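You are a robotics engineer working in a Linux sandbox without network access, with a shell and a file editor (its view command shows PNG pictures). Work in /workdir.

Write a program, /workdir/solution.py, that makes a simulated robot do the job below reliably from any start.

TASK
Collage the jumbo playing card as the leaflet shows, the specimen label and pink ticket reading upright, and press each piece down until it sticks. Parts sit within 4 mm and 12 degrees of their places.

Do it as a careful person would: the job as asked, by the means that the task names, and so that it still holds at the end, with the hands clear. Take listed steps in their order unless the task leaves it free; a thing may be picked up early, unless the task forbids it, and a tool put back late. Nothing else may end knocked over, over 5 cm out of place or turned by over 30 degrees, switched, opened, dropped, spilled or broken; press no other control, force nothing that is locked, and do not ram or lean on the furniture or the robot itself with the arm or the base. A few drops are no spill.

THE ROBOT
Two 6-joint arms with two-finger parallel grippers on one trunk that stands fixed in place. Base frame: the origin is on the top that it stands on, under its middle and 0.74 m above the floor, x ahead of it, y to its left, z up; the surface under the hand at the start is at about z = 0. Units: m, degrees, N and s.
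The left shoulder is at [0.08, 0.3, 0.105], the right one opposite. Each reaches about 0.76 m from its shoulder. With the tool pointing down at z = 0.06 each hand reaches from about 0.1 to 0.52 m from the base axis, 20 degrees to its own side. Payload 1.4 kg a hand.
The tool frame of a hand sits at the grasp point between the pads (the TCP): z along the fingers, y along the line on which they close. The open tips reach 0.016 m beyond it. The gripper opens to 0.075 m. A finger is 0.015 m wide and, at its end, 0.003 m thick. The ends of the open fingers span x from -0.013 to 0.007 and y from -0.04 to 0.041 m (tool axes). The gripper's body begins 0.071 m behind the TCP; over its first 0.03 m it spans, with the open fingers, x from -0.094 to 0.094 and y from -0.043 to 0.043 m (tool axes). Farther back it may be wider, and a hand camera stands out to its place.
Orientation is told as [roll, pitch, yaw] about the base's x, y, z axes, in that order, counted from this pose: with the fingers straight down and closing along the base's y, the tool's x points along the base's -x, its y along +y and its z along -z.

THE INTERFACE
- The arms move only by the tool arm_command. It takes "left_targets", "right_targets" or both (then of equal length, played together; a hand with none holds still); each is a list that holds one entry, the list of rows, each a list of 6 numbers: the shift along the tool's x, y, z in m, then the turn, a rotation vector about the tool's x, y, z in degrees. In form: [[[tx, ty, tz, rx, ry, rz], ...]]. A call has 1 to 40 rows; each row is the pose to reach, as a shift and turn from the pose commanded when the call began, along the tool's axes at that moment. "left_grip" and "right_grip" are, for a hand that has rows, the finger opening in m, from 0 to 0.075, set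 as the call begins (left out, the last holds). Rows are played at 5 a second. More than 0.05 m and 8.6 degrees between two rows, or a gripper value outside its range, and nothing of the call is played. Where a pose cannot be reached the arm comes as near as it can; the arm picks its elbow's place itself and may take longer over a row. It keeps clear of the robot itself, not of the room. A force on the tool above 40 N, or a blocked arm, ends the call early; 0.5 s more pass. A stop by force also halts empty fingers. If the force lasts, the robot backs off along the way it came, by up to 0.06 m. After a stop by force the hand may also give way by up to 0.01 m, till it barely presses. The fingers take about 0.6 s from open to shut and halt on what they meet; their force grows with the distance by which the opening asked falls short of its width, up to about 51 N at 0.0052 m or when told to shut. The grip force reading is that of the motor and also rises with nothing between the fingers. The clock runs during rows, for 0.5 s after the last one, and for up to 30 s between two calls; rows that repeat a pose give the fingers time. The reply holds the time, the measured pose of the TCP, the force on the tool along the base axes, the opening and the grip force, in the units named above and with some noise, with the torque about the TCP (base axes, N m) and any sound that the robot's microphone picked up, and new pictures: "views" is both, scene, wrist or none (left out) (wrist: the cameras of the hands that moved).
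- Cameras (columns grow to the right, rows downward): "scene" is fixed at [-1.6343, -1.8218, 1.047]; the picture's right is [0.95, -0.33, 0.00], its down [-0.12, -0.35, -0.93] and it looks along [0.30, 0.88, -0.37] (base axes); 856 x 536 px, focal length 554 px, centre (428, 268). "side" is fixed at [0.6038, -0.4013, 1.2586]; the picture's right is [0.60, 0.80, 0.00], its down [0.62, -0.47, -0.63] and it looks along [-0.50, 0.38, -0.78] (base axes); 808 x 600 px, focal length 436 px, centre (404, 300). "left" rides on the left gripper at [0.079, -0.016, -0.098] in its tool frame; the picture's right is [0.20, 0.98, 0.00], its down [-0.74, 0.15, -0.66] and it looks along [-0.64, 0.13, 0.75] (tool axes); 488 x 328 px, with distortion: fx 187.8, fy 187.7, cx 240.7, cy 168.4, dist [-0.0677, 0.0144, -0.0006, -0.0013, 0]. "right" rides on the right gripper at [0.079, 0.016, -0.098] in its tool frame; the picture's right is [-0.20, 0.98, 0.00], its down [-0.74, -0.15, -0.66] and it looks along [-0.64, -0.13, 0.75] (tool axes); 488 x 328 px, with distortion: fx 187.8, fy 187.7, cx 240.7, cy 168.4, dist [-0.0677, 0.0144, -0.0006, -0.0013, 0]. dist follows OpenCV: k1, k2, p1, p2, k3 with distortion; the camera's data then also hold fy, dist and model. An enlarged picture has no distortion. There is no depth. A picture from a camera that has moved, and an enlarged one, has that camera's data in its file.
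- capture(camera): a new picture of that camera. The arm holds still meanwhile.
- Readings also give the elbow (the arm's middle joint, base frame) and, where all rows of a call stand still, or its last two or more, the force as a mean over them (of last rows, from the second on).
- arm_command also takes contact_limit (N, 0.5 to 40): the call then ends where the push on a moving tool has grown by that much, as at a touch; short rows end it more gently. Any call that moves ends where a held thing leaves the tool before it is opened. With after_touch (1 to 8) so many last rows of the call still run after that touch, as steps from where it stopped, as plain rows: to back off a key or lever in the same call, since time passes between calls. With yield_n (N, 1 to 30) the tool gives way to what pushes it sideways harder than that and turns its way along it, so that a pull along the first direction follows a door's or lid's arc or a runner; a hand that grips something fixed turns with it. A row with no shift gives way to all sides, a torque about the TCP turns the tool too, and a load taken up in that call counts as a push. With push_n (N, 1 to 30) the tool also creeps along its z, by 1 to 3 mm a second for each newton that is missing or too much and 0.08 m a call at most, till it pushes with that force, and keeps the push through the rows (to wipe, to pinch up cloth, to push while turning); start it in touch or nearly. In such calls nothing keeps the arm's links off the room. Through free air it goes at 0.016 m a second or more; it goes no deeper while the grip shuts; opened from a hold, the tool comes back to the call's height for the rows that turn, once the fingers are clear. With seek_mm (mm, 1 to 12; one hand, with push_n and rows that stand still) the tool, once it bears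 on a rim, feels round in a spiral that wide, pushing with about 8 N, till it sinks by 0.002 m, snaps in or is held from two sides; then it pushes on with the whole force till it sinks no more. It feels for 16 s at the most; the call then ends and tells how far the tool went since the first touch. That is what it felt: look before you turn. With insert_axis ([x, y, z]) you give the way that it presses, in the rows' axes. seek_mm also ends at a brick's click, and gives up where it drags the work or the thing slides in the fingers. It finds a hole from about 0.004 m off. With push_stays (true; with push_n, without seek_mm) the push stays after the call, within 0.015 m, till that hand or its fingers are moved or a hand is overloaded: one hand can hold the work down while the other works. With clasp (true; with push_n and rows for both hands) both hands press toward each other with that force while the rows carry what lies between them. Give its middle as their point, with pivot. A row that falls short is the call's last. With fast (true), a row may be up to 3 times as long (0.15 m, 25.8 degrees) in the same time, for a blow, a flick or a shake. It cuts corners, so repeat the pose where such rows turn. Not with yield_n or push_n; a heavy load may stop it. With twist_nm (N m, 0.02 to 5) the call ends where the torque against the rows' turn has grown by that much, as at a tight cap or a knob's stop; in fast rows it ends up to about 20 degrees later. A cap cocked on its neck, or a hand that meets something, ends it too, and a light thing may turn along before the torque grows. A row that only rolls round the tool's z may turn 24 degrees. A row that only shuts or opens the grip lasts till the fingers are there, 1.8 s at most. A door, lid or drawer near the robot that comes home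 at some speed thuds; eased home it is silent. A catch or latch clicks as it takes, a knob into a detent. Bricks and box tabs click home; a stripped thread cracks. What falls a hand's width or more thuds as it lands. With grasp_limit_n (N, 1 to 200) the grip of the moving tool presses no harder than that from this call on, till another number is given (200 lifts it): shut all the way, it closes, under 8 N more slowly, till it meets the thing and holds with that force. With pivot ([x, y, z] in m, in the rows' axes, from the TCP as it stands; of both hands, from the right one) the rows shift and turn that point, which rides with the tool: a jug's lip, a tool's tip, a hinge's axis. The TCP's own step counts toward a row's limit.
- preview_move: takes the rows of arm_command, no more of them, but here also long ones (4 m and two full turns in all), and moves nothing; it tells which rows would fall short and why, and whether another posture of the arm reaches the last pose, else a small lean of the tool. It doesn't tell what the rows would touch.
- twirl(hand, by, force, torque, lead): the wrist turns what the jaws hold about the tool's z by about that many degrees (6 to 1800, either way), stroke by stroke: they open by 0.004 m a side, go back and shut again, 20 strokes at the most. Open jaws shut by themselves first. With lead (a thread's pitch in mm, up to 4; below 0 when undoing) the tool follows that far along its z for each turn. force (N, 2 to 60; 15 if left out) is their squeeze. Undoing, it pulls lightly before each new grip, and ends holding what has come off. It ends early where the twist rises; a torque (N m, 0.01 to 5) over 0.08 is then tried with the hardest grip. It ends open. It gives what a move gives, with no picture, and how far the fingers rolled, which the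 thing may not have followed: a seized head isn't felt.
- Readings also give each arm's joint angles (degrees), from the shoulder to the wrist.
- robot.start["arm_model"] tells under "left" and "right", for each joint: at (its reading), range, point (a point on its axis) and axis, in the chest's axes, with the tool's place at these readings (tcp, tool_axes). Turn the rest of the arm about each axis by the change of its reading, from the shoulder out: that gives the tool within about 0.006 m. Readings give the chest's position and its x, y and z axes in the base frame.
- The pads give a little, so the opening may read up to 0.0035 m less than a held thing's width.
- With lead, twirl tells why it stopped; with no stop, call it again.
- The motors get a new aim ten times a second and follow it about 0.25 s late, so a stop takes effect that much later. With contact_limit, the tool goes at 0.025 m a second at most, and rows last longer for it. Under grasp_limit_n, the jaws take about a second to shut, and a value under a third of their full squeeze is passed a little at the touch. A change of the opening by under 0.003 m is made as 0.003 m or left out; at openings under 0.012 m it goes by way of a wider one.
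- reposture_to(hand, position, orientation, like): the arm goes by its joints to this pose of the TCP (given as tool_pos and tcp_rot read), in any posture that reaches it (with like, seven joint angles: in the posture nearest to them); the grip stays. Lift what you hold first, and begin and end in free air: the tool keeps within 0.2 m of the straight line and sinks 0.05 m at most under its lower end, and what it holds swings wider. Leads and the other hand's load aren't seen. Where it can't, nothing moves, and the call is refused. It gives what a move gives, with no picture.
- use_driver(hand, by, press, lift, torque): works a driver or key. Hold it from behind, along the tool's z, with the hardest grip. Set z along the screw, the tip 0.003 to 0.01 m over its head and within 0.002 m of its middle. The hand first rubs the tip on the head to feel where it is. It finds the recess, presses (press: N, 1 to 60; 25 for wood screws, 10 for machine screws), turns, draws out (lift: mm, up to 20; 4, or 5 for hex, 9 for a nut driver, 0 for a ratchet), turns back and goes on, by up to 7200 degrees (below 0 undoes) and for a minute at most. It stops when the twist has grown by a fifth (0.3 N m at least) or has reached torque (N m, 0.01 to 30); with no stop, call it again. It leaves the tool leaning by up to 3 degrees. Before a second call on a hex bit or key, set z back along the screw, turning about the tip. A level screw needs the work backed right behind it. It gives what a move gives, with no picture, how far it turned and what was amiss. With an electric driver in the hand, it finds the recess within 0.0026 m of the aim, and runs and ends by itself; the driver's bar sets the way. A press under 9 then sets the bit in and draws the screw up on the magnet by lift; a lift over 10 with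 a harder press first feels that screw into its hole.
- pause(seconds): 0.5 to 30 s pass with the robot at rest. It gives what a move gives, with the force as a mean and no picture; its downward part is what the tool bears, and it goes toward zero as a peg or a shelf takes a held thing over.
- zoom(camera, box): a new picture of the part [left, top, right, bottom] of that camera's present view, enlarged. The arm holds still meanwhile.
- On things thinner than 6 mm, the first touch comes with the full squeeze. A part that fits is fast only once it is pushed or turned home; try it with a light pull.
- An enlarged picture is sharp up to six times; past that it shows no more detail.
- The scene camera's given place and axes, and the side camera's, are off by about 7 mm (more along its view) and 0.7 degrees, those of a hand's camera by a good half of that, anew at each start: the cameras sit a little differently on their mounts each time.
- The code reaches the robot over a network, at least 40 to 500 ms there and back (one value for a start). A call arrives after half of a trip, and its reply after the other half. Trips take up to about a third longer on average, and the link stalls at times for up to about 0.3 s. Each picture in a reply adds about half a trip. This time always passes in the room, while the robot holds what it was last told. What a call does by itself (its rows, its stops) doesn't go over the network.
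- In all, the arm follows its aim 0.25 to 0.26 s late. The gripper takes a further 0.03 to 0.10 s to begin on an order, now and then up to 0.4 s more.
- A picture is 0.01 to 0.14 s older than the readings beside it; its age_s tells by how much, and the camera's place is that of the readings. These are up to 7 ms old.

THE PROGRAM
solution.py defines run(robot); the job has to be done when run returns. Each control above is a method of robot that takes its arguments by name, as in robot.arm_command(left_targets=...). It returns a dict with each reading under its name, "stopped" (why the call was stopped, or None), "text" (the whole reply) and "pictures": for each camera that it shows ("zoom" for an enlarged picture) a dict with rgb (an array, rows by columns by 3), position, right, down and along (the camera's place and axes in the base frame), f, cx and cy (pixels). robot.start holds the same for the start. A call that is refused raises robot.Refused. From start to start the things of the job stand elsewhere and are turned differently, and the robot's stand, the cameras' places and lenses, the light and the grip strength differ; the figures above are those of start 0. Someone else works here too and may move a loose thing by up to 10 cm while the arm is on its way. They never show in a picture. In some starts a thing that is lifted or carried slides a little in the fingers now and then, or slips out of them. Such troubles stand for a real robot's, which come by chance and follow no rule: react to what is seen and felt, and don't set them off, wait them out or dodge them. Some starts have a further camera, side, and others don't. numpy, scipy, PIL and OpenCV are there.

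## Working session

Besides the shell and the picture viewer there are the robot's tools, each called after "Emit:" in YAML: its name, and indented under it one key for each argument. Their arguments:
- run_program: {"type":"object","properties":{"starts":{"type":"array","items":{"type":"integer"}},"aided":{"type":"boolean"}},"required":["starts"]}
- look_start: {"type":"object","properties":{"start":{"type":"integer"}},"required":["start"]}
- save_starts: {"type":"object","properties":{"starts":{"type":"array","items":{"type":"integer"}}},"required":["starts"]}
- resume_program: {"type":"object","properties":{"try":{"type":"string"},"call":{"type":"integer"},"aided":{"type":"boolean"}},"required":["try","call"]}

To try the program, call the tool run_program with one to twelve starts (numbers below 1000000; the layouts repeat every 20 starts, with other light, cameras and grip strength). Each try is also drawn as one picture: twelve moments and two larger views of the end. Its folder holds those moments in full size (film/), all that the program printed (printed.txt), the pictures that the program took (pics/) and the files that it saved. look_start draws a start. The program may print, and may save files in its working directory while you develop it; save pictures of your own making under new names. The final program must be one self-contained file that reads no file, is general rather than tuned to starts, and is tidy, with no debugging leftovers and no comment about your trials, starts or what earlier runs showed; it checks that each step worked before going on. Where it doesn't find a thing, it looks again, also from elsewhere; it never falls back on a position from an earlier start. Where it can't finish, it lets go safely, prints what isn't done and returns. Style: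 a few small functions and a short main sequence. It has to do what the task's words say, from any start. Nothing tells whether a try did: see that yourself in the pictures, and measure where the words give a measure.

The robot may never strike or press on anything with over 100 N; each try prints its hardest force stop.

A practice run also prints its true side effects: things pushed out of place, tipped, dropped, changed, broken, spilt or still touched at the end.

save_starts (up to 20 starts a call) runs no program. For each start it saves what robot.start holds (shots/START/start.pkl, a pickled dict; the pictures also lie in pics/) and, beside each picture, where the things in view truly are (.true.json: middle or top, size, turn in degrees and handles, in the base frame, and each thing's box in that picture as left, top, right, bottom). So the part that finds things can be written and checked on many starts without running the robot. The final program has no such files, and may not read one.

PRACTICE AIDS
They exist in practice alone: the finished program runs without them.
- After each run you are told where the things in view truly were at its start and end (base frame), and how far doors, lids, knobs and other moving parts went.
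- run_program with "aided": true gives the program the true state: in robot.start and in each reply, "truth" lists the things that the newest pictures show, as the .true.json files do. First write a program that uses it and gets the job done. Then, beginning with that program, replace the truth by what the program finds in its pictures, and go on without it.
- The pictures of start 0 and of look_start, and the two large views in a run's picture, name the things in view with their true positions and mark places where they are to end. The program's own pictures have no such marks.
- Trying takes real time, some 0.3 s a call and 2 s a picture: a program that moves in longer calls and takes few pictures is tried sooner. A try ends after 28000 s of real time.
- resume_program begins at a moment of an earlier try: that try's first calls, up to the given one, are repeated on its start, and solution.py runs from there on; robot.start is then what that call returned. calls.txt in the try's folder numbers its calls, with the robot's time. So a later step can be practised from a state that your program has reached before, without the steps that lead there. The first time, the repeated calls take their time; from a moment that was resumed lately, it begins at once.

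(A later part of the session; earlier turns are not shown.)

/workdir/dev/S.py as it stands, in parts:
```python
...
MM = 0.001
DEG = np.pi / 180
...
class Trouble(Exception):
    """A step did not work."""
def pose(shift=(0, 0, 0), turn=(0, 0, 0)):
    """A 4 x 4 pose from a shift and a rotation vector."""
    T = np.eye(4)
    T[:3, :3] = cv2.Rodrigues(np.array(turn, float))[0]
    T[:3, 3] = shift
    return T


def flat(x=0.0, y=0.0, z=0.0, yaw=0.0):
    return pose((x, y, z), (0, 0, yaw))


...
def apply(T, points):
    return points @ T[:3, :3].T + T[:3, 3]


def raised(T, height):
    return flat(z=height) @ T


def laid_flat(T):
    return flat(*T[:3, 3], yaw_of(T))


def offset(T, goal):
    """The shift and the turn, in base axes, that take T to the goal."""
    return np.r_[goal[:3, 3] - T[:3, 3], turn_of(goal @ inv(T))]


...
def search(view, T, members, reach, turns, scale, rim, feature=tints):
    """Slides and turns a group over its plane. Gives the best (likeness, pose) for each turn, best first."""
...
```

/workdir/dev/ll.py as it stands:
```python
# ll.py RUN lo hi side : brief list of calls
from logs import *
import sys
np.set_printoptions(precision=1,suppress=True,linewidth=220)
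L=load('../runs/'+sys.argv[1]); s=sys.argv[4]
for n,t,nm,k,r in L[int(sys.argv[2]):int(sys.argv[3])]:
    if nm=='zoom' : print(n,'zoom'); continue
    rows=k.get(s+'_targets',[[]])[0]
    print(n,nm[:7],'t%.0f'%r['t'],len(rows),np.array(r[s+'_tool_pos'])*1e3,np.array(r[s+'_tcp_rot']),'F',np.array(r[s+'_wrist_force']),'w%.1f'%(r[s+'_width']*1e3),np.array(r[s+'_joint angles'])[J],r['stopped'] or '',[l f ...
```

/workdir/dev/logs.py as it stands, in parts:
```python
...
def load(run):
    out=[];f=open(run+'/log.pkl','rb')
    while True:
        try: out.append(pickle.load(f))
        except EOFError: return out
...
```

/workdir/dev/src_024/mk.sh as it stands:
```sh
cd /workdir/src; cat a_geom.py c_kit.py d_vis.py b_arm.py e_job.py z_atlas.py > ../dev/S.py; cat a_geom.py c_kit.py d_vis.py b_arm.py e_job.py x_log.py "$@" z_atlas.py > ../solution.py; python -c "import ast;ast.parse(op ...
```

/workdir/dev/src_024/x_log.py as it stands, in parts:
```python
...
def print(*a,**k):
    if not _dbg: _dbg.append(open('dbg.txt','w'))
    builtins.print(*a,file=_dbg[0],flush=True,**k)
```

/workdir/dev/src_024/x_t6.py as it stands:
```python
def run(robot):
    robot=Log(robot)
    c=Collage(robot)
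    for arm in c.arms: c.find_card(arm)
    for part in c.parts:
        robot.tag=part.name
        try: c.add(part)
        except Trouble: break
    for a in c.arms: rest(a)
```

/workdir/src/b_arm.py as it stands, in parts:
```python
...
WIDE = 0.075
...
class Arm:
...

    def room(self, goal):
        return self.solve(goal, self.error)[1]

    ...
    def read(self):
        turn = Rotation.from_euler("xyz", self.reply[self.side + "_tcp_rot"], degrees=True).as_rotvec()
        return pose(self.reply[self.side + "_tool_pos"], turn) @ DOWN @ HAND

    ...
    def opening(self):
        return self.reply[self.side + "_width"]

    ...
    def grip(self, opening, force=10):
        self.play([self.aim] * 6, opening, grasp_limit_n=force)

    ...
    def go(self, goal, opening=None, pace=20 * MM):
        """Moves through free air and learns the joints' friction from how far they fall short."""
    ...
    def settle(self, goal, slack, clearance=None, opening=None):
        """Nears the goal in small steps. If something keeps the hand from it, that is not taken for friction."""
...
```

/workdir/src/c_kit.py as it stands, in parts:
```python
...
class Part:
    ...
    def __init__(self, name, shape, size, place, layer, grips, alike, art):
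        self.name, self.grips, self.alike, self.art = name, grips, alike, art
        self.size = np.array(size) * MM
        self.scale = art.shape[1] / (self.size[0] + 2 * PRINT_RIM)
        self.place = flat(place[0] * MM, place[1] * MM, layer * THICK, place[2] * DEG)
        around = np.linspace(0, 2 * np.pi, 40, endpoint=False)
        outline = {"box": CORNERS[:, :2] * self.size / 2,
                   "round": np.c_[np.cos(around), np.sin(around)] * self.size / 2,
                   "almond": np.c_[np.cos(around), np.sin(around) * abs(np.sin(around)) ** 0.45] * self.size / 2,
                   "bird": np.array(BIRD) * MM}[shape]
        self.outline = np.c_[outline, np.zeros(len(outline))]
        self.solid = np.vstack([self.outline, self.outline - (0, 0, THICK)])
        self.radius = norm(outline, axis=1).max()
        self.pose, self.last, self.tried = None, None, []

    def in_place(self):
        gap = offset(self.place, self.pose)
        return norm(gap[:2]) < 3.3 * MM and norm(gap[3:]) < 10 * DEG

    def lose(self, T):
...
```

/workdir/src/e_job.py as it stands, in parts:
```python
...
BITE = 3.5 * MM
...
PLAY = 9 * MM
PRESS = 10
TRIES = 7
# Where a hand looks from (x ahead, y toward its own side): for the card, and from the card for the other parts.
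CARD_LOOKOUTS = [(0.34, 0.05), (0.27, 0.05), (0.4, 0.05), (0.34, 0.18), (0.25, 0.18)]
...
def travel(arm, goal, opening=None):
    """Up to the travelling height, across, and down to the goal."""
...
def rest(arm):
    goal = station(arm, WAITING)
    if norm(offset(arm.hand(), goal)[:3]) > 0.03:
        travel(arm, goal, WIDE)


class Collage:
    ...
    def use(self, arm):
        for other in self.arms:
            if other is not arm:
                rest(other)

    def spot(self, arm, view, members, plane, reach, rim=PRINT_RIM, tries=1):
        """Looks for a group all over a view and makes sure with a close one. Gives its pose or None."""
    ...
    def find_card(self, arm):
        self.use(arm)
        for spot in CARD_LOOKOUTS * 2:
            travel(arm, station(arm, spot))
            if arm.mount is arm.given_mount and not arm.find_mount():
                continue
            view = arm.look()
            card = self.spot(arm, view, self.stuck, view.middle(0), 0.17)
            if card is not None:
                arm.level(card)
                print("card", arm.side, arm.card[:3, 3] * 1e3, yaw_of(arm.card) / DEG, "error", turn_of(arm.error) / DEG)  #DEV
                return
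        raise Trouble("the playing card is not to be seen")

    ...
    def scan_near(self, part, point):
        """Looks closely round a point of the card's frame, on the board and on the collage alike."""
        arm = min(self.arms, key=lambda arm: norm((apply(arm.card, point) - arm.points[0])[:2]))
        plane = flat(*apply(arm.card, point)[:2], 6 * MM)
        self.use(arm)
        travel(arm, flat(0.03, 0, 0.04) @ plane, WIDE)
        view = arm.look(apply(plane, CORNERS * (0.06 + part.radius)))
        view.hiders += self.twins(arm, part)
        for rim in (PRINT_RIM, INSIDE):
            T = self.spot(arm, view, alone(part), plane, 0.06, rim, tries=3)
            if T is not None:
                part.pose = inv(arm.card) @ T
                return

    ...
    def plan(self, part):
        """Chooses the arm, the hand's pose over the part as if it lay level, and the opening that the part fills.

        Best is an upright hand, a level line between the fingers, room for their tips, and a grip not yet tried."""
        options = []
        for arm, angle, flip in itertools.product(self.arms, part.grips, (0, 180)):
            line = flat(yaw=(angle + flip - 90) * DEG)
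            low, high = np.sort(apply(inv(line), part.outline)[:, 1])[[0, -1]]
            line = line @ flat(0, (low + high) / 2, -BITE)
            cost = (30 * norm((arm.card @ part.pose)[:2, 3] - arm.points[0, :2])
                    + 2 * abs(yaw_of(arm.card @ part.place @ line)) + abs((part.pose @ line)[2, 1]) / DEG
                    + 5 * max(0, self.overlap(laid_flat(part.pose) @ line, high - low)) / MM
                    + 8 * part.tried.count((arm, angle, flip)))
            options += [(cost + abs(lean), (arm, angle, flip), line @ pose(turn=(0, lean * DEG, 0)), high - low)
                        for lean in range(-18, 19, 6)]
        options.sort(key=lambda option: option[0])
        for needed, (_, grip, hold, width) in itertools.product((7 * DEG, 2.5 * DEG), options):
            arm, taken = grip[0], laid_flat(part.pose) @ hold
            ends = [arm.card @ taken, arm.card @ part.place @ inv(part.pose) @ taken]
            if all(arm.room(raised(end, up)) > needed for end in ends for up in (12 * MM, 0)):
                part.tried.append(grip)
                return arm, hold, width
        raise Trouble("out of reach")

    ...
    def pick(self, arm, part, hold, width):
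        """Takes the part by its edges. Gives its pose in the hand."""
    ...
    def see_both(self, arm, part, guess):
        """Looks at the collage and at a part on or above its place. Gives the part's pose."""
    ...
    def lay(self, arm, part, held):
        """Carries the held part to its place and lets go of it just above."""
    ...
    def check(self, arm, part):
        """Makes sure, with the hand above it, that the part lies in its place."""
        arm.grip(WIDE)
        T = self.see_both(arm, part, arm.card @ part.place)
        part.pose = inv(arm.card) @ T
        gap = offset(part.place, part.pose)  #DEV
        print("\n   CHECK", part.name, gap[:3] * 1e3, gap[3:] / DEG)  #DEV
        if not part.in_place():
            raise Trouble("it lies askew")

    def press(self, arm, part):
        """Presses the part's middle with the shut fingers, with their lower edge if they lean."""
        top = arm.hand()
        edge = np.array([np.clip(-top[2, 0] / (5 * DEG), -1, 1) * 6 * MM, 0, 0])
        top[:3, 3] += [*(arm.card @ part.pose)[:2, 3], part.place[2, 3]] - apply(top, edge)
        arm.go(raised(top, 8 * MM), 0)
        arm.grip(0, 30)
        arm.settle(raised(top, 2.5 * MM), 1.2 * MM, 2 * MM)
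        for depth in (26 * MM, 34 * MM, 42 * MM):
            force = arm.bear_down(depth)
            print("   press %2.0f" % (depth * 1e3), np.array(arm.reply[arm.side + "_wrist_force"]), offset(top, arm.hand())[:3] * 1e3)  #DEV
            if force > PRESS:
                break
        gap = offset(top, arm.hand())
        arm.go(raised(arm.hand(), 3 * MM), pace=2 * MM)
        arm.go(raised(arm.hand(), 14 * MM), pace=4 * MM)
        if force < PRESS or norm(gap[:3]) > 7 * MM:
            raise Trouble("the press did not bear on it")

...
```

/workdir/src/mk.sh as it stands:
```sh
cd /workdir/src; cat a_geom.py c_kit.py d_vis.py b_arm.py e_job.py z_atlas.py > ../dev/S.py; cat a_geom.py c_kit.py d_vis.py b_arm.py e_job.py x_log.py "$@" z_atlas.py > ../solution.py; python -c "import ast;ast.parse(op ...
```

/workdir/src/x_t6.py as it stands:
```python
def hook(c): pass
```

```bash
cd /workdir/dev; cat logs.py; cat > prs.py <<'E'
# shift of each piece in the press, with the hand's lean
import sys,re,glob,numpy as np
np.set_printoptions(precision=1,suppress=True,linewidth=200)
rows=[]
for pat in sys.argv[1:]:
  for f in sorted(glob.glob('/workdir/runs/%s*/dbg.txt'%pat)):
    cur=None; last=None; pr=None
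    for l in open(f):
        m=re.match(r'(\S.*?) (left|right) \[(.*?)\]',l)
        if m and not l.startswith(('mount','card')): cur=(m[1],m[2],np.array(m[3].split(),float)); last=None; pr=None
        m=re.search(r'press (\d+) \[(.*?)\] \[(.*?)\]',l)
        if m: pr=(int(m[1]),np.array(m[2].split(),float),np.array(m[3].split(),float))
        m=re.search(r'CHECK (.*?) \[(.*?)\] \[(.*?)\]',l)
        if m:
            v=np.array((m[2]+' '+m[3]).split(),float)
            if pr is not None and last is not None:
                from scipy.spatial.transform import Rotation as R
                lean=np.degrees(np.arccos(R.from_rotvec(cur[2],degrees=True).as_matrix()[2,2]))
                rows.append((np.hypot(*(v-last)[:2]),f.split('/')[-2],cur[0],cur[1],'lean %.0f'%lean,'hold',cur[2],'d',(v-last)[[0,1,5]],'end %.1f'%np.hypot(*v[:2]),*pr)); pr=None
            last=v
rows.sort(key=lambda r:-r[0]); print(len(rows),np.percentile([r[0] for r in rows],[50,75,90,95,100]))
for r in rows[:16]: print('%.1f'%r[0],*r[1:])
print('leaning:')
for r in rows:
    if r[4]!='lean 0': print('%.1f'%r[0],*r[1:5],*r[9:])
E
python prs.py 021 022 024 025
```

```text
import pickle,glob,json,cv2,os
from kin import *
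np.set_printoptions(precision=4,suppress=True,linewidth=220)
def load(run):
    out=[];f=open(run+'/log.pkl','rb')
    while True:
        try: out.append(pickle.load(f))
        except EOFError: return out
def read(r,s): return pose(r[s+'_tool_pos'],rpy(*r[s+'_tcp_rot']))
def qread(r,s): return np.array(r[s+'_joint angles'])[J]
def pics(run):
    """(call, tag, side, pic, last reading)"""
    L=load(run); files=sorted(glob.glob(run+'/pics/*.png')); out=[]; last=L[0][4]; it=[f for f in files if not os.path.basename(f).startswith('000')]
    for n,tag,name,kw,r in L:
        if 'left_tool_pos' in r: last=r
        for c,p in r['pictures'].items():
            if n==0: f=run+f'/pics/000_{c}.png'
            else:
                f=[x for x in it if x.endswith(f'_{c}.png')][0]; it.remove(f)
            p=dict(p); p['rgb']=cv2.imread(f)[...,::-1].copy()
            out.append((n,tag,kw.get('camera',c),p,last))
    return out
132 [0.  0.1 0.2 0.2 4.6]
4.6 025_start23 finch right lean 12 hold [ 14.2  -5.7 135.4] d [-3.3  3.2  0. ] end 3.9 34 [ 1.1  2.2 15.3] [ 1.3  1.4 -5.9]
0.9 022_start27 number label left lean 0 hold [0. 0. 0.] d [-0.3  0.8 -0.2] end 1.0 26 [ 4.1 -1.5 14.5] [-1.1  0.1  0.2]
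0.4 022_start23 leaf right lean 0 hold [  0.   0. 180.] d [ 0.1 -0.4 -0.2] end 0.4 26 [ 1.7  3.6 10.8] [-0.3  0.2 -2.3]
0.4 021_start0 white flower right lean 0 hold [ 0.  0. 54.] d [ 0.3  0.2 -0.1] end 0.4 26 [ 2.2  0.8 13.6] [-0.2  0.7 -1.1]
0.3 022_start29 cornflower right lean 0 hold [ 0.  0. 90.] d [ 0.1 -0.3  0.2] end 0.3 26 [ 3.9  1.8 12.8] [-1.5  0.6 -1.3]
0.2 021_start0 wing left lean 12 hold [  0. -12.   0.] d [0.1 0.2 0. ] end 1.0 36 [ 1.2 -2.6 17.5] [ 0.6 -1.9 -1.7]
0.2 022_start26 cornflower right lean 0 hold [ 0.  0. 90.] d [0.1 0.2 0. ] end 0.5 26 [ 2.7  1.7 13.7] [-0.8  0.9 -1.5]
0.2 022_start29 leaf right lean 0 hold [  0.   0. 180.] d [ 0.2 -0.1  0. ] end 0.3 26 [ 1.   3.  13.8] [ 1.1  0.1 -1.3]
0.2 025_start0 leaf right lean 0 hold [  0.   0. 180.] d [ 0.2 -0.1  0. ] end 0.7 26 [ 1.1  2.6 14.4] [ 0.6  0.4 -1.6]
0.2 022_start26 pink ticket left lean 0 hold [ 0.  0. 90.] d [0.  0.2 0.1] end 0.4 26 [ 2.2 -1.1 15.8] [ 0.5 -0.8 -1.9]
0.2 022_start29 yellow centre right lean 0 hold [ 0.  0. 90.] d [ 0.  -0.2 -0.1] end 0.7 26 [ 3.7  1.1 13. ] [ 0.2  1.8 -1.2]
0.2 024_start0 script strip left lean 0 hold [ 0.  0. 90.] d [ 0.  -0.2  0. ] end 0.9 26 [ 3.3 -1.4 14.9] [ 1.1 -0.9 -1.1]
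0.2 022_start26 leaf right lean 0 hold [  0.   0. 180.] d [-0.2  0.   0. ] end 0.9 26 [ 1.8  4.5 13.2] [ 1.7  0.8 -1.9]
0.2 022_start26 yellow centre right lean 0 hold [ 0.  0. 90.] d [0.  0.2 0. ] end 0.8 26 [ 3.1  1.  13.2] [-0.8 -0.9 -2.1]
0.2 024_start11 leaf right lean 0 hold [  0.   0. 180.] d [ 0.2  0.  -0. ] end 0.9 26 [ 0.2  1.2 15.5] [ 0.6 -0.6 -1.6]
0.1 022_start27 leaf right lean 0 hold [  0.   0. 180.] d [-0.1  0.1  0. ] end 0.5 26 [ 0.6  2.6 16.7] [ 1.4  0.9 -1.6]
leaning:
4.6 025_start23 finch right lean 12 end 3.9 34 [ 1.1  2.2 15.3] [ 1.3  1.4 -5.9]
0.2 021_start0 wing left lean 12 end 1.0 36 [ 1.2 -2.6 17.5] [ 0.6 -1.9 -1.7]
0.1 021_start0 leaf right lean 6 end 0.8 26 [ 2.4  3.5 11.7] [0.5 0.3 0.7]
0.1 025_start0 finch right lean 12 end 0.2 26 [ 2.8  1.1 14. ] [-0.8 -0.3 -1.2]
0.1 025_start23 leaf right lean 6 end 0.4 34 [ 1.8  3.  11. ] [ 0.7  4.3 -0.6]
0.0 021_start12 sky panel left lean 6 end 0.9 36 [ 2.1  0.7 16.6] [-0.5 -1.3 -2. ]
0.0 022_start27 sky panel left lean 6 end 0.6 36 [ 2.2 -0.9 14.1] [-0.6 -1.2 -0.7]
0.0 022_start28 sky panel left lean 6 end 1.0 36 [ 2.3 -1.3 14.4] [ 0.5 -1.7 -0.5]
0.0 025_start0 wing left lean 6 end 0.6 26 [ 3.2 -2.8 14.4] [ 1.   0.5 -1. ]
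0.0 025_start0 yellow centre left lean 6 end 1.0 26 [-1.1  2.8 16.1] [ 0.3 -0.5 -1. ]
```

View /tmp/a.png

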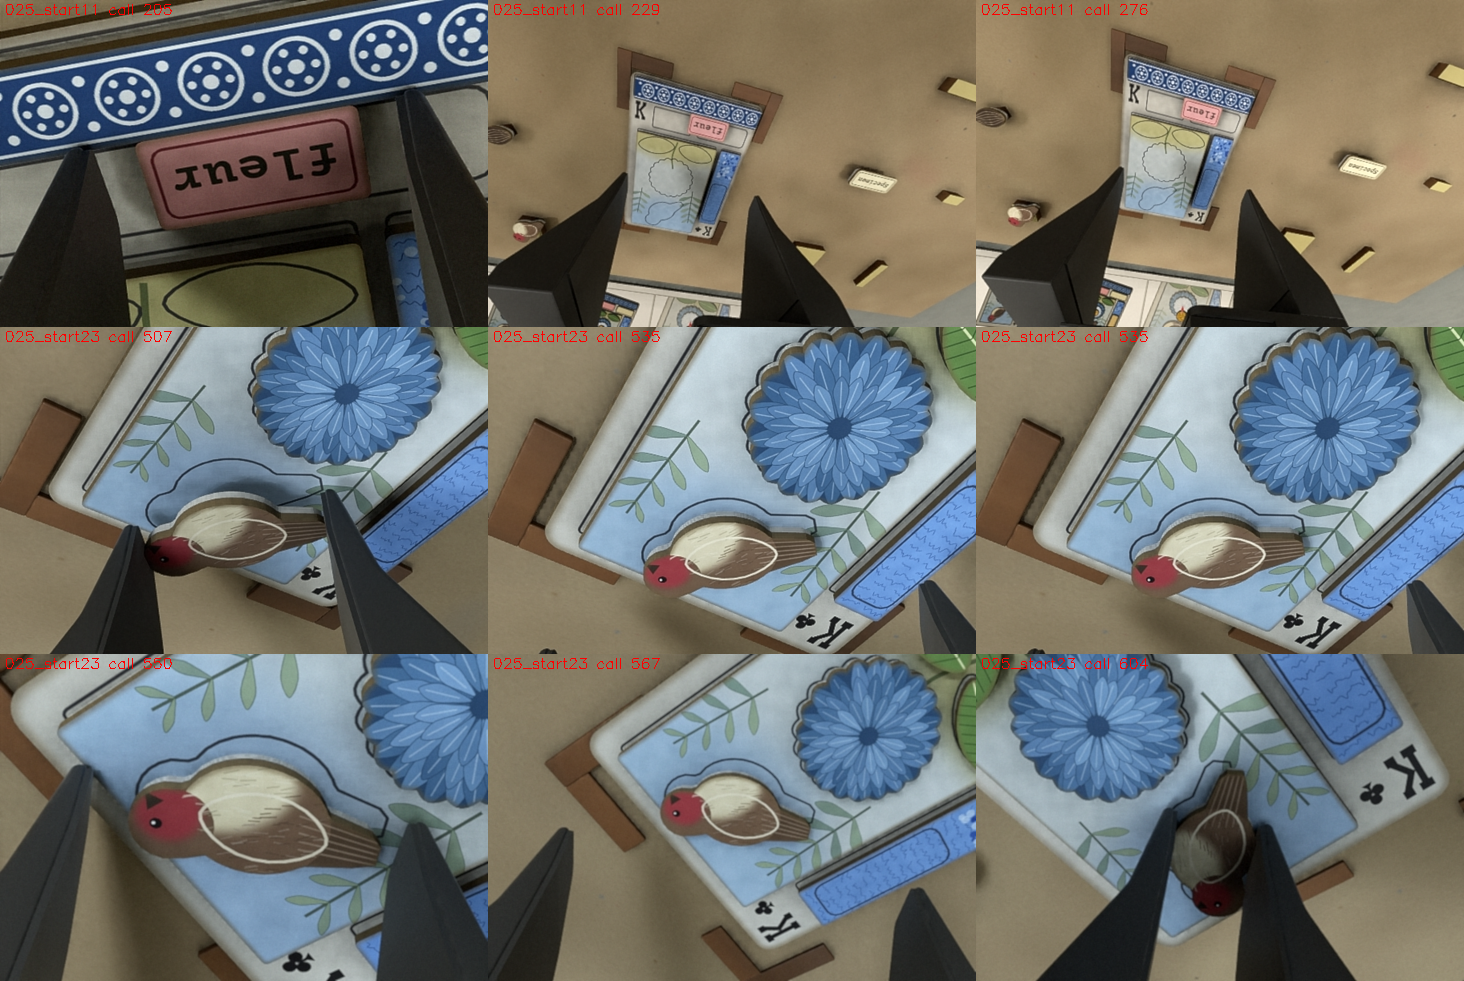

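```bash
cd /workdir/dev; python ll.py 025_start23 520 537 right | cut -c1-170; echo; grep -n "finch right" ../runs/025_start0/dbg.txt;  python - <<'E'
from logs import *
L=load('../runs/025_start0'); 
print([n for n,t,nm,k,r in L if t=='finch'][-1])
E
```

```text
520 arm_com t932 6 [397.1  64.9  54.3] [  0.9 -15.   47.8] F [4.2 3.4 1. ] w47.4 [47.  51.5 45.8 67.8 88.9 -0.8]  ["right joints allow a turn about the tool's z of: [120.
521 arm_com t934 6 [397.2  65.1  54.2] [  0.9 -15.   47.8] F [-0.7 -0.7 -1.5] w75.1 [47.  51.5 45.9 67.6 88.9 -0.8]  ["right joints allow a turn about the tool's z of: [1
522 zoom
523 arm_com t937 4 [399.4  67.7  40.1] [  0.9 -13.4  47.8] F [4.6 4.6 0.2] w54.0 [47.  55.3 42.  69.4 88.9 -0.8]  ["right joints allow a turn about the tool's z of: [120.
524 arm_com t939 6 [399.8  67.7  39.7] [  0.9 -13.5  47.8] F [1.4 2.4 0.2] w38.1 [47.  55.2 42.1 69.1 88.9 -0.8]  ["right joints allow a turn about the tool's z of: [120.
525 arm_com t941 4 [405.3  74.8  49.3] [  0.9 -16.3  47.8] F [2.6 4.1 0.8] w38.1 [47.  54.4 41.6 67.7 88.9 -0.8]  ["right joints allow a turn about the tool's z of: [120.
526 arm_com t942 4 [401.6  69.4  45.6] [  0.9 -14.6  47.7] F [-1.8 -2.5 -0.5] w38.1 [46.9 54.4 42.4 68.5 88.9 -0.8]  ["right joints allow a turn about the tool's z of: [1
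527 arm_com t944 4 [402.1  72.2  47.4] [  0.9 -15.2  47.9] F [1.  1.1 0.5] w38.1 [47.1 54.4 42.  68.4 88.9 -0.7]  ["right joints allow a turn about the tool's z of: [120.
528 arm_com t946 4 [406.9  74.7  56.5] [  0.9 -16.5  47.7] F [-3.8 -5.4 -0.6] w38.1 [46.9 54.9 39.1 69.5 88.9 -0.8]  ["right joints allow a turn about the tool's z of: [1
529 arm_com t947 5 [402.3  70.5  42.3] [  0.9 -14.9  47.8] F [3.9 4.  1.6] w38.1 [47.  54.3 43.4 67.5 88.9 -0.8]  ["right joints allow a turn about the tool's z of: [120.
530 arm_com t951 15 [402.4  70.9  38.6] [  0.9 -16.4  47.7] F [3.8 4.3 7.6] w38.1 [47.  51.7 49.  62.8 88.9 -0.7]  ["right joints allow a turn about the tool's z of: [120
531 arm_com t955 17 [402.6  71.4  36.4] [  0.9 -18.1  47.7] F [ 1.1  2.2 15.3] w38.1 [47.  49.3 54.1 58.5 88.9 -0.7]  ["right joints allow a turn about the tool's z of: [
532 arm_com t957 5 [404.3  72.6  48.3] [  0.8 -18.7  47.7] F [-1.7 -3.2 -0.3] w38.1 [47.  49.2 51.8 60.3 88.9 -0.7]  ["right joints allow a turn about the tool's z of: [1
533 arm_com t959 6 [403.9  73.3  63.1] [  0.8 -18.4  47.8] F [0.2 1.9 1. ] w38.1 [47.1 50.2 46.5 64.9 88.9 -0.7]  ["right joints allow a turn about the tool's z of: [120.
534 arm_com t961 6 [404.3  73.2  63.4] [  0.8 -18.6  47.8] F [3.9 3.9 0.4] w75.1 [47.  50.2 46.5 64.7 88.9 -0.7]  ["right joints allow a turn about the tool's z of: [120.
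535 zoom
536 arm_com t969 30 [ 296.5 -440.3  129.7] [-1.6 -3.   0.4] F [-0.8  1.4 -0.5] w75.1 [-26.5   5.9  97.   73.8  90.1 -26.9]  ["right joints allow a turn about the tool's z

230:finch right [ 14.2  -5.7 135.4] call 420
453
```

```bash
cd /workdir/src; python - <<'E'
def sub(f,a,b):
    s=open(f).read(); assert s.count(a)==1,(f,a,s.count(a)); open(f,'w').write(s.replace(a,b))
f='b_arm.py'
sub(f,'''    def room(self, goal):''','''    def stretch(self, point):
        """How far a point of the card's frame is from the shoulder."""
        return norm((apply(self.card, point) - self.points[0])[:2])

    def room(self, goal):''')
f='c_kit.py'
sub(f,'self.pose, self.last, self.tried = None, None, []','self.pose, self.last, self.tried, self.touched = None, None, [], False')
sub(f,'''    def in_place(self):
        gap = offset(self.place, self.pose)
        return norm(gap[:2]) < 3.3 * MM and norm(gap[3:]) < 10 * DEG
''','''    def in_place(self, share):
        """Whether it lies within that share of the tolerance."""
        gap = offset(self.place, self.pose) / share
        return norm(gap[:2]) < 4 * MM and norm(gap[3:]) < 12 * DEG
''')
sub(f,', self.touched = None, None, [], False',', self.pressed = None, None, [], False')
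f='e_job.py'
sub(f,'''        arm = min(self.arms, key=lambda arm: norm((apply(arm.card, point) - arm.points[0])[:2]))
        plane = flat(*apply(arm.card, point)[:2], 6 * MM)
        self.use(arm)
''','''        arm = self.use(min(self.arms, key=lambda arm: arm.stretch(point)))
        plane = flat(*apply(arm.card, point)[:2], 6 * MM)
''')
sub(f,'''                rest(other)
''','''                rest(other)
        return arm
''')
sub(f,'''        for arm, angle, flip in itertools.product(self.arms, part.grips, (0, 180)):
            line = flat(yaw=(angle + flip - 90) * DEG)
            low, high = np.sort(apply(inv(line), part.outline)[:, 1])[[0, -1]]
            line = line @ flat(0, (low + high) / 2, -BITE)
            cost = (30 * norm((arm.card @ part.pose)[:2, 3] - arm.points[0, :2])
''','''        for arm, angle, flip, aside in itertools.product(self.arms, part.grips, (0, 180), (0, 3, -3)):
            line = flat(yaw=(angle + flip - 90) * DEG)
            low, high = np.sort(apply(inv(line), part.outline)[:, 1])[[0, -1]]
            line = line @ flat(aside * MM, (low + high) / 2, -BITE)
            cost = (30 * arm.stretch(part.pose[:3, 3]) + 4 * abs(aside)
''')
sub(f,'''        """Makes sure, with the hand above it, that the part lies in its place."""
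        arm.grip(WIDE)
        T = self.see_both(arm, part, arm.card @ part.place)
        part.pose = inv(arm.card) @ T
''','''        """Makes sure, with the hand above it, that the part lies in its place."""
        arm.grip(WIDE)
        T = self.see_both(arm, part, arm.card @ part.place)
        part.pose = inv(arm.card) @ T
''')
sub(f,'''        if not part.in_place():
            raise Trouble("it lies askew")''','''        if not part.in_place(1 if part.pressed else 0.7):
            raise Trouble("it lies askew")''')
sub(f,'''        arm.go(raised(top, 8 * MM), 0)
        arm.grip(0, 30)
        arm.settle(raised(top, 2.5 * MM), 1.2 * MM, 2 * MM)
''','''        arm.grip(0, 30)
        if arm.opening() > 4 * MM:
            raise Trouble("the fingers do not shut")
        arm.go(raised(top, 10 * MM), pace=6 * MM)
        arm.settle(raised(top, 2.5 * MM), 1.2 * MM, 2 * MM)
        part.pressed = True
''')
sub(f,'''        self.use(arm)
        travel(arm, raised(arm.card @ laid_flat(part.pose) @ hold, 22 * MM), WIDE)
        if not part.in_place():
            self.lay(arm, part, self.pick(arm, part, hold, width))
        self.check(arm, part)
''','''        travel(self.use(arm), raised(arm.card @ laid_flat(part.pose) @ hold, 22 * MM), WIDE)
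        if not (part.pressed or part.in_place(0.7)):
            self.lay(arm, part, self.pick(arm, part, hold, width))
        if arm.stretch(part.place[:3, 3]) > STRETCHED:
            arm = self.use(min(self.arms, key=lambda arm: arm.stretch(part.place[:3, 3])))
            travel(arm, raised(flat(*(arm.card @ part.place)[:3, 3]), 18 * MM), WIDE)
        self.check(arm, part)
''')
sub(f,'PRESS = 10\n','PRESS = 10\nSTRETCHED = 0.445\n')
E
sh mk.sh x_t6.py; sed -n '/def check/,$p' e_job.py
```

```text
    def check(self, arm, part):
        """Makes sure, with the hand above it, that the part lies in its place."""
        arm.grip(WIDE)
        T = self.see_both(arm, part, arm.card @ part.place)
        part.pose = inv(arm.card) @ T
        gap = offset(part.place, part.pose)  #DEV
        print("\n   CHECK", part.name, gap[:3] * 1e3, gap[3:] / DEG)  #DEV
        if not part.in_place(1 if part.pressed else 0.7):
            raise Trouble("it lies askew")

    def press(self, arm, part):
        """Presses the part's middle with the shut fingers, with their lower edge if they lean."""
        top = arm.hand()
        edge = np.array([np.clip(-top[2, 0] / (5 * DEG), -1, 1) * 6 * MM, 0, 0])
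        top[:3, 3] += [*(arm.card @ part.pose)[:2, 3], part.place[2, 3]] - apply(top, edge)
        arm.grip(0, 30)
        if arm.opening() > 4 * MM:
            raise Trouble("the fingers do not shut")
        arm.go(raised(top, 10 * MM), pace=6 * MM)
        arm.settle(raised(top, 2.5 * MM), 1.2 * MM, 2 * MM)
        part.pressed = True
        for depth in (26 * MM, 34 * MM, 42 * MM):
            force = arm.bear_down(depth)
            print("   press %2.0f" % (depth * 1e3), np.array(arm.reply[arm.side + "_wrist_force"]), offset(top, arm.hand())[:3] * 1e3)  #DEV
            if force > PRESS:
                break
        gap = offset(top, arm.hand())
        arm.go(raised(arm.hand(), 3 * MM), pace=2 * MM)
        arm.go(raised(arm.hand(), 14 * MM), pace=4 * MM)
        if force < PRESS or norm(gap[:3]) > 7 * MM:
            raise Trouble("the press did not bear on it")

    def stick(self, part):
        if self.card_lost or self.arms[-1].card is None:
            self.survey()
        self.find(part)
        arm, hold, width = self.plan(part)
        print(part.name, arm.side, turn_of(hold) / DEG, "call", arm.robot.n)  #DEV
        travel(self.use(arm), raised(arm.card @ laid_flat(part.pose) @ hold, 22 * MM), WIDE)
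        if not (part.pressed or part.in_place(0.7)):
            self.lay(arm, part, self.pick(arm, part, hold, width))
        if arm.stretch(part.place[:3, 3]) > STRETCHED:
            arm = self.use(min(self.arms, key=lambda arm: arm.stretch(part.place[:3, 3])))
            travel(arm, raised(flat(*(arm.card @ part.place)[:3, 3]), 18 * MM), WIDE)
        self.check(arm, part)
        self.press(arm, part)
        self.check(arm, part)
        self.stuck.append((part, part.pose))

    def let_go(self, part):
        """Frees the hands. A part that is still held goes back to where it was taken."""
        for arm in self.arms:
            if arm.taken_at is not None and arm.opening() < 6 * MM:
                part.lose(inv(arm.card) @ arm.hand())
                arm.taken_at = None
            if arm.adrift:
                arm.regain()
            if arm.taken_at is not None:
                back = arm.forward(arm.taken_at, arm.error)[0]
                part.lose(inv(arm.card) @ back)
                travel(arm, raised(back, 9 * MM))
                arm.settle(raised(back, 2.5 * MM), 1 * MM, 2 * MM)
            if arm.opening() < WIDE - 5 * MM:
                release(arm)

    def add(self, part):
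        """Sticks one part into its place, starting afresh when a step fails. Tells whether it got there."""
        for _ in range(TRIES):
            try:
                self.let_go(part)
                self.stick(part)
                return True
            except Trouble as trouble:
                print(f"{part.name}: {trouble}")
                print("TROUBLE", part.name, trouble, "call", self.arms[0].robot.n)  #DEV
        with contextlib.suppress(Trouble):
            self.let_go(part)
        return False

    def withdraw(self):
        for arm in self.arms * 2:
            with contextlib.suppress(Trouble):
                if arm.adrift:
                    arm.regain()
                rest(arm)


def run(robot):
    robot = Log(robot)  #DEV
    collage = Collage(robot)
    hook(collage)  #DEV
    for part in collage.parts:
        robot.tag = part.name  #DEV
        if not collage.add(part):
            break
    collage.withdraw()
    left = [part.name for part in collage.parts[len(collage.stuck) - 1:]]
    print("Not done: " + ", ".join(left) if left else "All pieces are in their places and pressed down.")
```

```bash
cd /workdir/src; python - <<'E'
def sub(f,a,b):
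    s=open(f).read(); assert s.count(a)==1,(f,a,s.count(a)); open(f,'w').write(s.replace(a,b))
sub('e_job.py','if not (part.pressed or part.in_place(0.7)):','if not part.in_place(2 if part.pressed else 0.7):')
E
sh mk.sh x_t6.py; cat > ../dev/tr.sh <<'E'
# troubles of runs with this prefix
for r in /workdir/runs/$1_*; do echo "== $(basename $r): $(grep -E '^Not|^All' $r/dbg.txt | cut -c1-60)"; grep -nE "TROUBLE|DROPPED|CUT" $r/dbg.txt | cut -c1-140; done
E
```

```text
(no output)
```

Emit:
run_program:
  starts: [43,63,40,42,45,47,50,51]

```text
start 43: the program ran to its end; ended at 1023 s after 531 calls; force stops 0; side effects: none; picture: runs/026_start43/film.png
truly, at the start (base frame, m): sky panel middle [0.435, 0.21, 0.02], turned -90.0 degrees; blue script strip middle [0.435, 0.3, 0.02], turned -90.0 degrees; lace border middle [0.265, 0.235, 0.02], turned -90.0 degrees; specimen label middle [0.33, 0.21, 0.02], turned -90.0 degrees; pink ticket middle [0.33, 0.29, 0.02], turned -90.0 degrees; finch cutout middle [0.45, -0.054, 0.02], turned -90.0 degrees; large cornflower middle [0.45, -0.135, 0.02], turned -90.0 degrees; bird number label middle [0.29, 0.35, 0.02], turned 0.0 degrees; wing cutout middle [0.36, -0.055, 0.02], turned -70.0 degrees; small white flower middle [0.36, -0.125, 0.02], turned -90.0 degrees; yellow flower center middle [0.36, -0.19, 0.02], turned -90.0 degrees; king of clubs card middle [0.365, 0.07, 0.011], turned -90.0 degrees; collage project board middle [0.365, 0.07, 0.009], turned -90.0 degrees; collage leaflet middle [0.633, 0.089, 0.133], turned -89.0 degrees
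truly, at the end (base frame, m): sky panel middle [0.378, 0.062, 0.015], turned -90.0 degrees; blue script strip middle [0.371, 0.101, 0.014], turned -90.0 degrees; lace border middle [0.31, 0.07, 0.014], turned -90.0 degrees; specimen label middle [0.327, 0.091, 0.014], turned -90.0 degrees; pink ticket middle [0.325, 0.056, 0.014], turned -90.0 degrees; finch cutout middle [0.402, 0.061, 0.019], turned -90.0 degrees; large cornflower middle [0.367, 0.061, 0.019], turned -90.0 degrees; leaf cutout middle [0.343, 0.075, 0.018], turned -98.0 degrees; leaf cutout middle [0.341, 0.046, 0.019], turned -82.0 degrees; bird number label middle [0.382, 0.101, 0.018], turned 0.0 degrees; wing cutout middle [0.4, 0.061, 0.023], turned -50.0 degrees; small white flower middle [0.367, 0.061, 0.023], turned -90.0 degrees; yellow flower center middle [0.366, 0.062, 0.027], turned -90.0 degrees; king of clubs card middle [0.365, 0.069, 0.011], turned -90.0 degrees; collage project board middle [0.365, 0.07, 0.009], turned -90.0 degrees

start 63: the program ran to its end; ended at 1415 s after 621 calls; force stops 0; side effects: none; picture: runs/026_start63/film.png
truly, at the start (base frame, m): sky panel middle [0.435, 0.21, 0.02], turned -90.0 degrees; blue script strip middle [0.435, 0.3, 0.02], turned -90.0 degrees; specimen label middle [0.33, 0.21, 0.02], turned -90.0 degrees; pink ticket middle [0.33, 0.29, 0.02], turned -90.0 degrees; finch cutout middle [0.45, -0.054, 0.02], turned -90.0 degrees; large cornflower middle [0.45, -0.135, 0.02], turned -90.0 degrees; bird number label middle [0.29, 0.35, 0.02], turned 0.0 degrees; wing cutout middle [0.36, -0.055, 0.02], turned -70.0 degrees; small white flower middle [0.36, -0.125, 0.02], turned -90.0 degrees; yellow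 flower center middle [0.36, -0.19, 0.02], turned -90.0 degrees; king of clubs card middle [0.365, 0.07, 0.011], turned -90.0 degrees; collage project board middle [0.365, 0.07, 0.009], turned -90.0 degrees; collage leaflet middle [0.633, 0.089, 0.133], turned -89.0 degrees
truly, at the end (base frame, m): sky panel middle [0.371, 0.065, 0.016], turned -89.0 degrees; blue script strip middle [0.362, 0.104, 0.016], turned -89.0 degrees; specimen label middle [0.319, 0.091, 0.016], turned -89.0 degrees; pink ticket middle [0.318, 0.058, 0.016], turned -89.0 degrees; finch cutout middle [0.395, 0.062, 0.02], turned -89.0 degrees; large cornflower middle [0.359, 0.062, 0.02], turned -89.0 degrees; leaf cutout middle [0.336, 0.048, 0.02], turned -81.0 degrees; leaf cutout middle [0.336, 0.077, 0.02], turned -97.0 degrees; bird number label middle [0.373, 0.103, 0.02], turned 1.0 degrees; wing cutout middle [0.392, 0.064, 0.024], turned -49.0 degrees; small white flower middle [0.359, 0.063, 0.024], turned -89.0 degrees; yellow flower center middle [0.358, 0.063, 0.028], turned -90.0 degrees; king of clubs card middle [0.357, 0.071, 0.013], turned -89.0 degrees; collage project board middle [0.365, 0.07, 0.009], turned -90.0 degrees

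start 40: the program ran to its end; ended at 826 s after 482 calls; force stops 0; side effects: none; picture: runs/026_start40/film.png
truly, at the start (base frame, m): sky panel middle [0.435, 0.16, 0.02], turned -90.0 degrees; blue script strip middle [0.435, 0.25, 0.02], turned -90.0 degrees; lace border middle [0.265, 0.185, 0.02], turned -90.0 degrees; specimen label middle [0.33, 0.16, 0.02], turned -90.0 degrees; pink ticket middle [0.33, 0.24, 0.02], turned -90.0 degrees; finch cutout middle [0.45, -0.104, 0.02], turned -90.0 degrees; large cornflower middle [0.45, -0.185, 0.02], turned -90.0 degrees; bird number label middle [0.29, 0.3, 0.02], turned 0.0 degrees; wing cutout middle [0.36, -0.105, 0.02], turned -70.0 degrees; small white flower middle [0.36, -0.175, 0.02], turned -90.0 degrees; yellow flower center middle [0.36, -0.24, 0.02], turned -90.0 degrees; king of clubs card middle [0.365, 0.02, 0.011], turned -90.0 degrees; collage project board middle [0.365, 0.02, 0.009], turned -90.0 degrees; collage leaflet middle [0.629, 0.03, 0.133], turned -90.0 degrees
truly, at the end (base frame, m): sky panel middle [0.378, 0.013, 0.014], turned -90.0 degrees; blue script strip middle [0.37, 0.051, 0.014], turned -90.0 degrees; lace border middle [0.31, 0.021, 0.014], turned -90.0 degrees; specimen label middle [0.326, 0.042, 0.014], turned -89.0 degrees; pink ticket middle [0.325, 0.007, 0.014], turned -89.0 degrees; finch cutout middle [0.402, 0.011, 0.018], turned -90.0 degrees; large cornflower middle [0.366, 0.012, 0.018], turned -90.0 degrees; leaf cutout middle [0.342, 0.027, 0.018], turned -98.0 degrees; leaf cutout middle [0.341, -0.001, 0.018], turned -82.0 degrees; bird number label middle [0.381, 0.052, 0.018], turned 0.0 degrees; wing cutout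 middle [0.401, 0.011, 0.022], turned -50.0 degrees; small white flower middle [0.367, 0.012, 0.022], turned -90.0 degrees; yellow flower center middle [0.367, 0.012, 0.026], turned -91.0 degrees; king of clubs card middle [0.364, 0.02, 0.011], turned -90.0 degrees; collage project board middle [0.365, 0.02, 0.009], turned -90.0 degrees

start 42: the program ran to its end; ended at 720 s after 220 calls; force stops 0; side effects: none; picture: runs/026_start42/film.png
truly, at the start (base frame, m): sky panel middle [0.385, 0.26, 0.02], turned -90.0 degrees; blue script strip middle [0.385, 0.35, 0.02], turned -90.0 degrees; lace border middle [0.215, 0.285, 0.02], turned -90.0 degrees; finch cutout middle [0.4, -0.004, 0.02], turned -90.0 degrees; large cornflower middle [0.4, -0.085, 0.02], turned -90.0 degrees; king of clubs card middle [0.315, 0.12, 0.011], turned -90.0 degrees; collage project board middle [0.315, 0.12, 0.009], turned -90.0 degrees; collage leaflet middle [0.581, 0.107, 0.133], turned -89.0 degrees
truly, at the end (base frame, m): sky panel middle [0.385, 0.26, 0.02], turned -90.0 degrees; blue script strip middle [0.385, 0.35, 0.02], turned -90.0 degrees; lace border middle [0.215, 0.285, 0.02], turned -90.0 degrees; finch cutout middle [0.4, -0.004, 0.02], turned -90.0 degrees; large cornflower middle [0.4, -0.085, 0.02], turned -90.0 degrees; king of clubs card middle [0.315, 0.12, 0.011], turned -90.0 degrees; collage project board middle [0.315, 0.12, 0.009], turned -90.0 degrees; collage leaflet middle [0.581, 0.107, 0.133], turned -89.0 degrees

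start 45: the program ran to its end; ended at 1051 s after 506 calls; force stops 0; side effects: none; picture: runs/026_start45/film.png
truly, at the start (base frame, m): sky panel middle [0.435, 0.11, 0.02], turned -90.0 degrees; blue script strip middle [0.435, 0.2, 0.02], turned -90.0 degrees; lace border middle [0.265, 0.135, 0.02], turned -90.0 degrees; pink ticket middle [0.33, 0.19, 0.02], turned -90.0 degrees; finch cutout middle [0.45, -0.154, 0.02], turned -90.0 degrees; large cornflower middle [0.45, -0.235, 0.02], turned -90.0 degrees; wing cutout middle [0.36, -0.155, 0.02], turned -70.0 degrees; small white flower middle [0.36, -0.225, 0.02], turned -90.0 degrees; yellow flower center middle [0.36, -0.29, 0.02], turned -90.0 degrees; king of clubs card middle [0.365, -0.03, 0.011], turned -90.0 degrees; collage project board middle [0.365, -0.03, 0.009], turned -90.0 degrees; collage leaflet middle [0.629, -0.036, 0.133], turned -90.0 degrees
truly, at the end (base frame, m): sky panel middle [0.378, -0.037, 0.014], turned -90.0 degrees; blue script strip middle [0.37, 0.002, 0.014], turned -90.0 degrees; lace border middle [0.31, -0.029, 0.014], turned -90.0 degrees; pink ticket middle [0.325, -0.042, 0.014], turned -90.0 degrees; finch cutout middle [0.402, -0.038, 0.018], turned -90.0 degrees; large cornflower middle [0.367, -0.038, 0.018], turned -90.0 degrees; leaf cutout middle [0.342, -0.052, 0.018], turned -82.0 degrees; leaf cutout middle [0.342, -0.024, 0.018], turned -98.0 degrees; bird number label middle [0.381, 0.003, 0.018], turned 0.0 degrees; wing cutout middle [0.401, -0.04, 0.022], turned -50.0 degrees; small white flower middle [0.366, -0.038, 0.022], turned -90.0 degrees; yellow flower center middle [0.366, -0.037, 0.026], turned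 -90.0 degrees; king of clubs card middle [0.364, -0.03, 0.011], turned -90.0 degrees; collage project board middle [0.365, -0.03, 0.009], turned -90.0 degrees

start 47: the program ran to its end; ended at 828 s after 470 calls; force stops 0; side effects: none; picture: runs/026_start47/film.png
truly, at the start (base frame, m): sky panel middle [0.385, 0.06, 0.02], turned -90.0 degrees; blue script strip middle [0.385, 0.15, 0.02], turned -90.0 degrees; lace border middle [0.215, 0.085, 0.02], turned -90.0 degrees; specimen label middle [0.28, 0.06, 0.02], turned -90.0 degrees; pink ticket middle [0.28, 0.14, 0.02], turned -90.0 degrees; finch cutout middle [0.4, -0.204, 0.02], turned -90.0 degrees; large cornflower middle [0.4, -0.285, 0.02], turned -90.0 degrees; bird number label middle [0.24, 0.2, 0.02], turned 0.0 degrees; small white flower middle [0.31, -0.275, 0.02], turned -90.0 degrees; yellow flower center middle [0.31, -0.34, 0.02], turned -90.0 degrees; king of clubs card middle [0.315, -0.08, 0.011], turned -90.0 degrees; collage project board middle [0.315, -0.08, 0.009], turned -90.0 degrees; collage leaflet middle [0.585, -0.08, 0.133], turned -90.0 degrees
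truly, at the end (base frame, m): sky panel middle [0.328, -0.087, 0.014], turned -90.0 degrees; blue script strip middle [0.32, -0.049, 0.014], turned -90.0 degrees; lace border middle [0.261, -0.079, 0.014], turned -90.0 degrees; specimen label middle [0.275, -0.059, 0.014], turned -90.0 degrees; pink ticket middle [0.276, -0.093, 0.014], turned -90.0 degrees; finch cutout middle [0.352, -0.087, 0.018], turned -90.0 degrees; large cornflower middle [0.316, -0.087, 0.018], turned -90.0 degrees; leaf cutout middle [0.293, -0.1, 0.018], turned -82.0 degrees; leaf cutout middle [0.293, -0.073, 0.018], turned -98.0 degrees; bird number label middle [0.333, -0.048, 0.018], turned 0.0 degrees; wing cutout middle [0.35, -0.088, 0.022], turned -50.0 degrees; small white flower middle [0.317, -0.087, 0.022], turned -90.0 degrees; yellow flower center middle [0.316, -0.087, 0.026], turned -91.0 degrees; king of clubs card middle [0.314, -0.079, 0.011], turned -90.0 degrees; collage project board middle [0.315, -0.08, 0.009], turned -90.0 degrees

start 50: the program ran to its end; ended at 1080 s after 581 calls; force stops 0; side effects: none; picture: runs/026_start50/film.png
truly, at the start (base frame, m): sky panel middle [0.385, 0.21, 0.02], turned -90.0 degrees; blue script strip middle [0.385, 0.3, 0.02], turned -90.0 degrees; lace border middle [0.215, 0.235, 0.02], turned -90.0 degrees; specimen label middle [0.28, 0.21, 0.02], turned -90.0 degrees; finch cutout middle [0.4, -0.054, 0.02], turned -90.0 degrees; large cornflower middle [0.4, -0.135, 0.02], turned -90.0 degrees; leaf cutout middle [0.215, -0.055, 0.02], turned -90.0 degrees; leaf cutout middle [0.215, -0.125, 0.02], turned -90.0 degrees; bird number label middle [0.24, 0.35, 0.02], turned 0.0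 degrees; wing cutout middle [0.31, -0.055, 0.02], turned -70.0 degrees; small white flower middle [0.31, -0.125, 0.02], turned -90.0 degrees; yellow flower center middle [0.31, -0.19, 0.02], turned -90.0 degrees; king of clubs card middle [0.315, 0.07, 0.011], turned -90.0 degrees; collage project board middle [0.315, 0.07, 0.009], turned -90.0 degrees; collage leaflet middle [0.585, 0.07, 0.133], turned -90.0 degrees
truly, at the end (base frame, m): sky panel middle [0.328, 0.062, 0.014], turned -90.0 degrees; blue script strip middle [0.32, 0.102, 0.014], turned -90.0 degrees; lace border middle [0.261, 0.07, 0.014], turned -90.0 degrees; specimen label middle [0.276, 0.09, 0.014], turned -90.0 degrees; pink ticket middle [0.276, 0.057, 0.014], turned -90.0 degrees; finch cutout middle [0.353, 0.063, 0.019], turned -91.0 degrees; large cornflower middle [0.314, 0.061, 0.018], turned -91.0 degrees; leaf cutout middle [0.293, 0.047, 0.018], turned -82.0 degrees; leaf cutout middle [0.293, 0.077, 0.018], turned -98.0 degrees; bird number label middle [0.332, 0.102, 0.018], turned 0.0 degrees; wing cutout middle [0.352, 0.06, 0.023], turned -51.0 degrees; small white flower middle [0.315, 0.062, 0.022], turned -90.0 degrees; yellow flower center middle [0.316, 0.062, 0.026], turned -91.0 degrees; king of clubs card middle [0.315, 0.07, 0.011], turned -90.0 degrees; collage project board middle [0.315, 0.07, 0.009], turned -90.0 degrees

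start 51: the program ran to its end; ended at 1045 s after 558 calls; force stops 0; side effects: none; picture: runs/026_start51/film.png
truly, at the start (base frame, m): sky panel middle [0.385, 0.16, 0.02], turned -90.0 degrees; blue script strip middle [0.385, 0.25, 0.02], turned -90.0 degrees; lace border middle [0.215, 0.185, 0.02], turned -90.0 degrees; specimen label middle [0.28, 0.16, 0.02], turned -90.0 degrees; pink ticket middle [0.28, 0.24, 0.02], turned -90.0 degrees; finch cutout middle [0.4, -0.104, 0.02], turned -90.0 degrees; large cornflower middle [0.4, -0.185, 0.02], turned -90.0 degrees; leaf cutout middle [0.215, -0.175, 0.02], turned -90.0 degrees; bird number label middle [0.24, 0.3, 0.02], turned 0.0 degrees; small white flower middle [0.31, -0.175, 0.02], turned -90.0 degrees; king of clubs card middle [0.315, 0.02, 0.011], turned -90.0 degrees; collage project board middle [0.315, 0.02, 0.009], turned -90.0 degrees; collage leaflet middle [0.585, 0.02, 0.133], turned -90.0 degrees
truly, at the end (base frame, m): sky panel middle [0.328, 0.012, 0.014], turned -90.0 degrees; blue script strip middle [0.32, 0.053, 0.014], turned -90.0 degrees; lace border middle [0.26, 0.02, 0.014], turned -90.0 degrees; specimen label middle [0.275, 0.042, 0.014], turned -90.0 degrees; pink ticket middle [0.275, 0.008, 0.014], turned -90.0 degrees; finch cutout middle [0.352, 0.011, 0.018], turned -90.0 degrees; large cornflower middle [0.316, 0.013, 0.018], turned -90.0 degrees; leaf cutout middle [0.293, -0.002, 0.018], turned -82.0 degrees; leaf cutout middle [0.293, 0.026, 0.018], turned -98.0 degrees; bird number label middle [0.332, 0.052, 0.018], turned 0.0 degrees; wing cutout middle [0.35, 0.011, 0.022], turned -50.0 degrees; small white flower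 middle [0.317, 0.013, 0.022], turned -90.0 degrees; yellow flower center middle [0.316, 0.013, 0.026], turned -90.0 degrees; king of clubs card middle [0.315, 0.02, 0.011], turned -90.0 degrees; collage project board middle [0.315, 0.02, 0.009], turned -90.0 degrees
```

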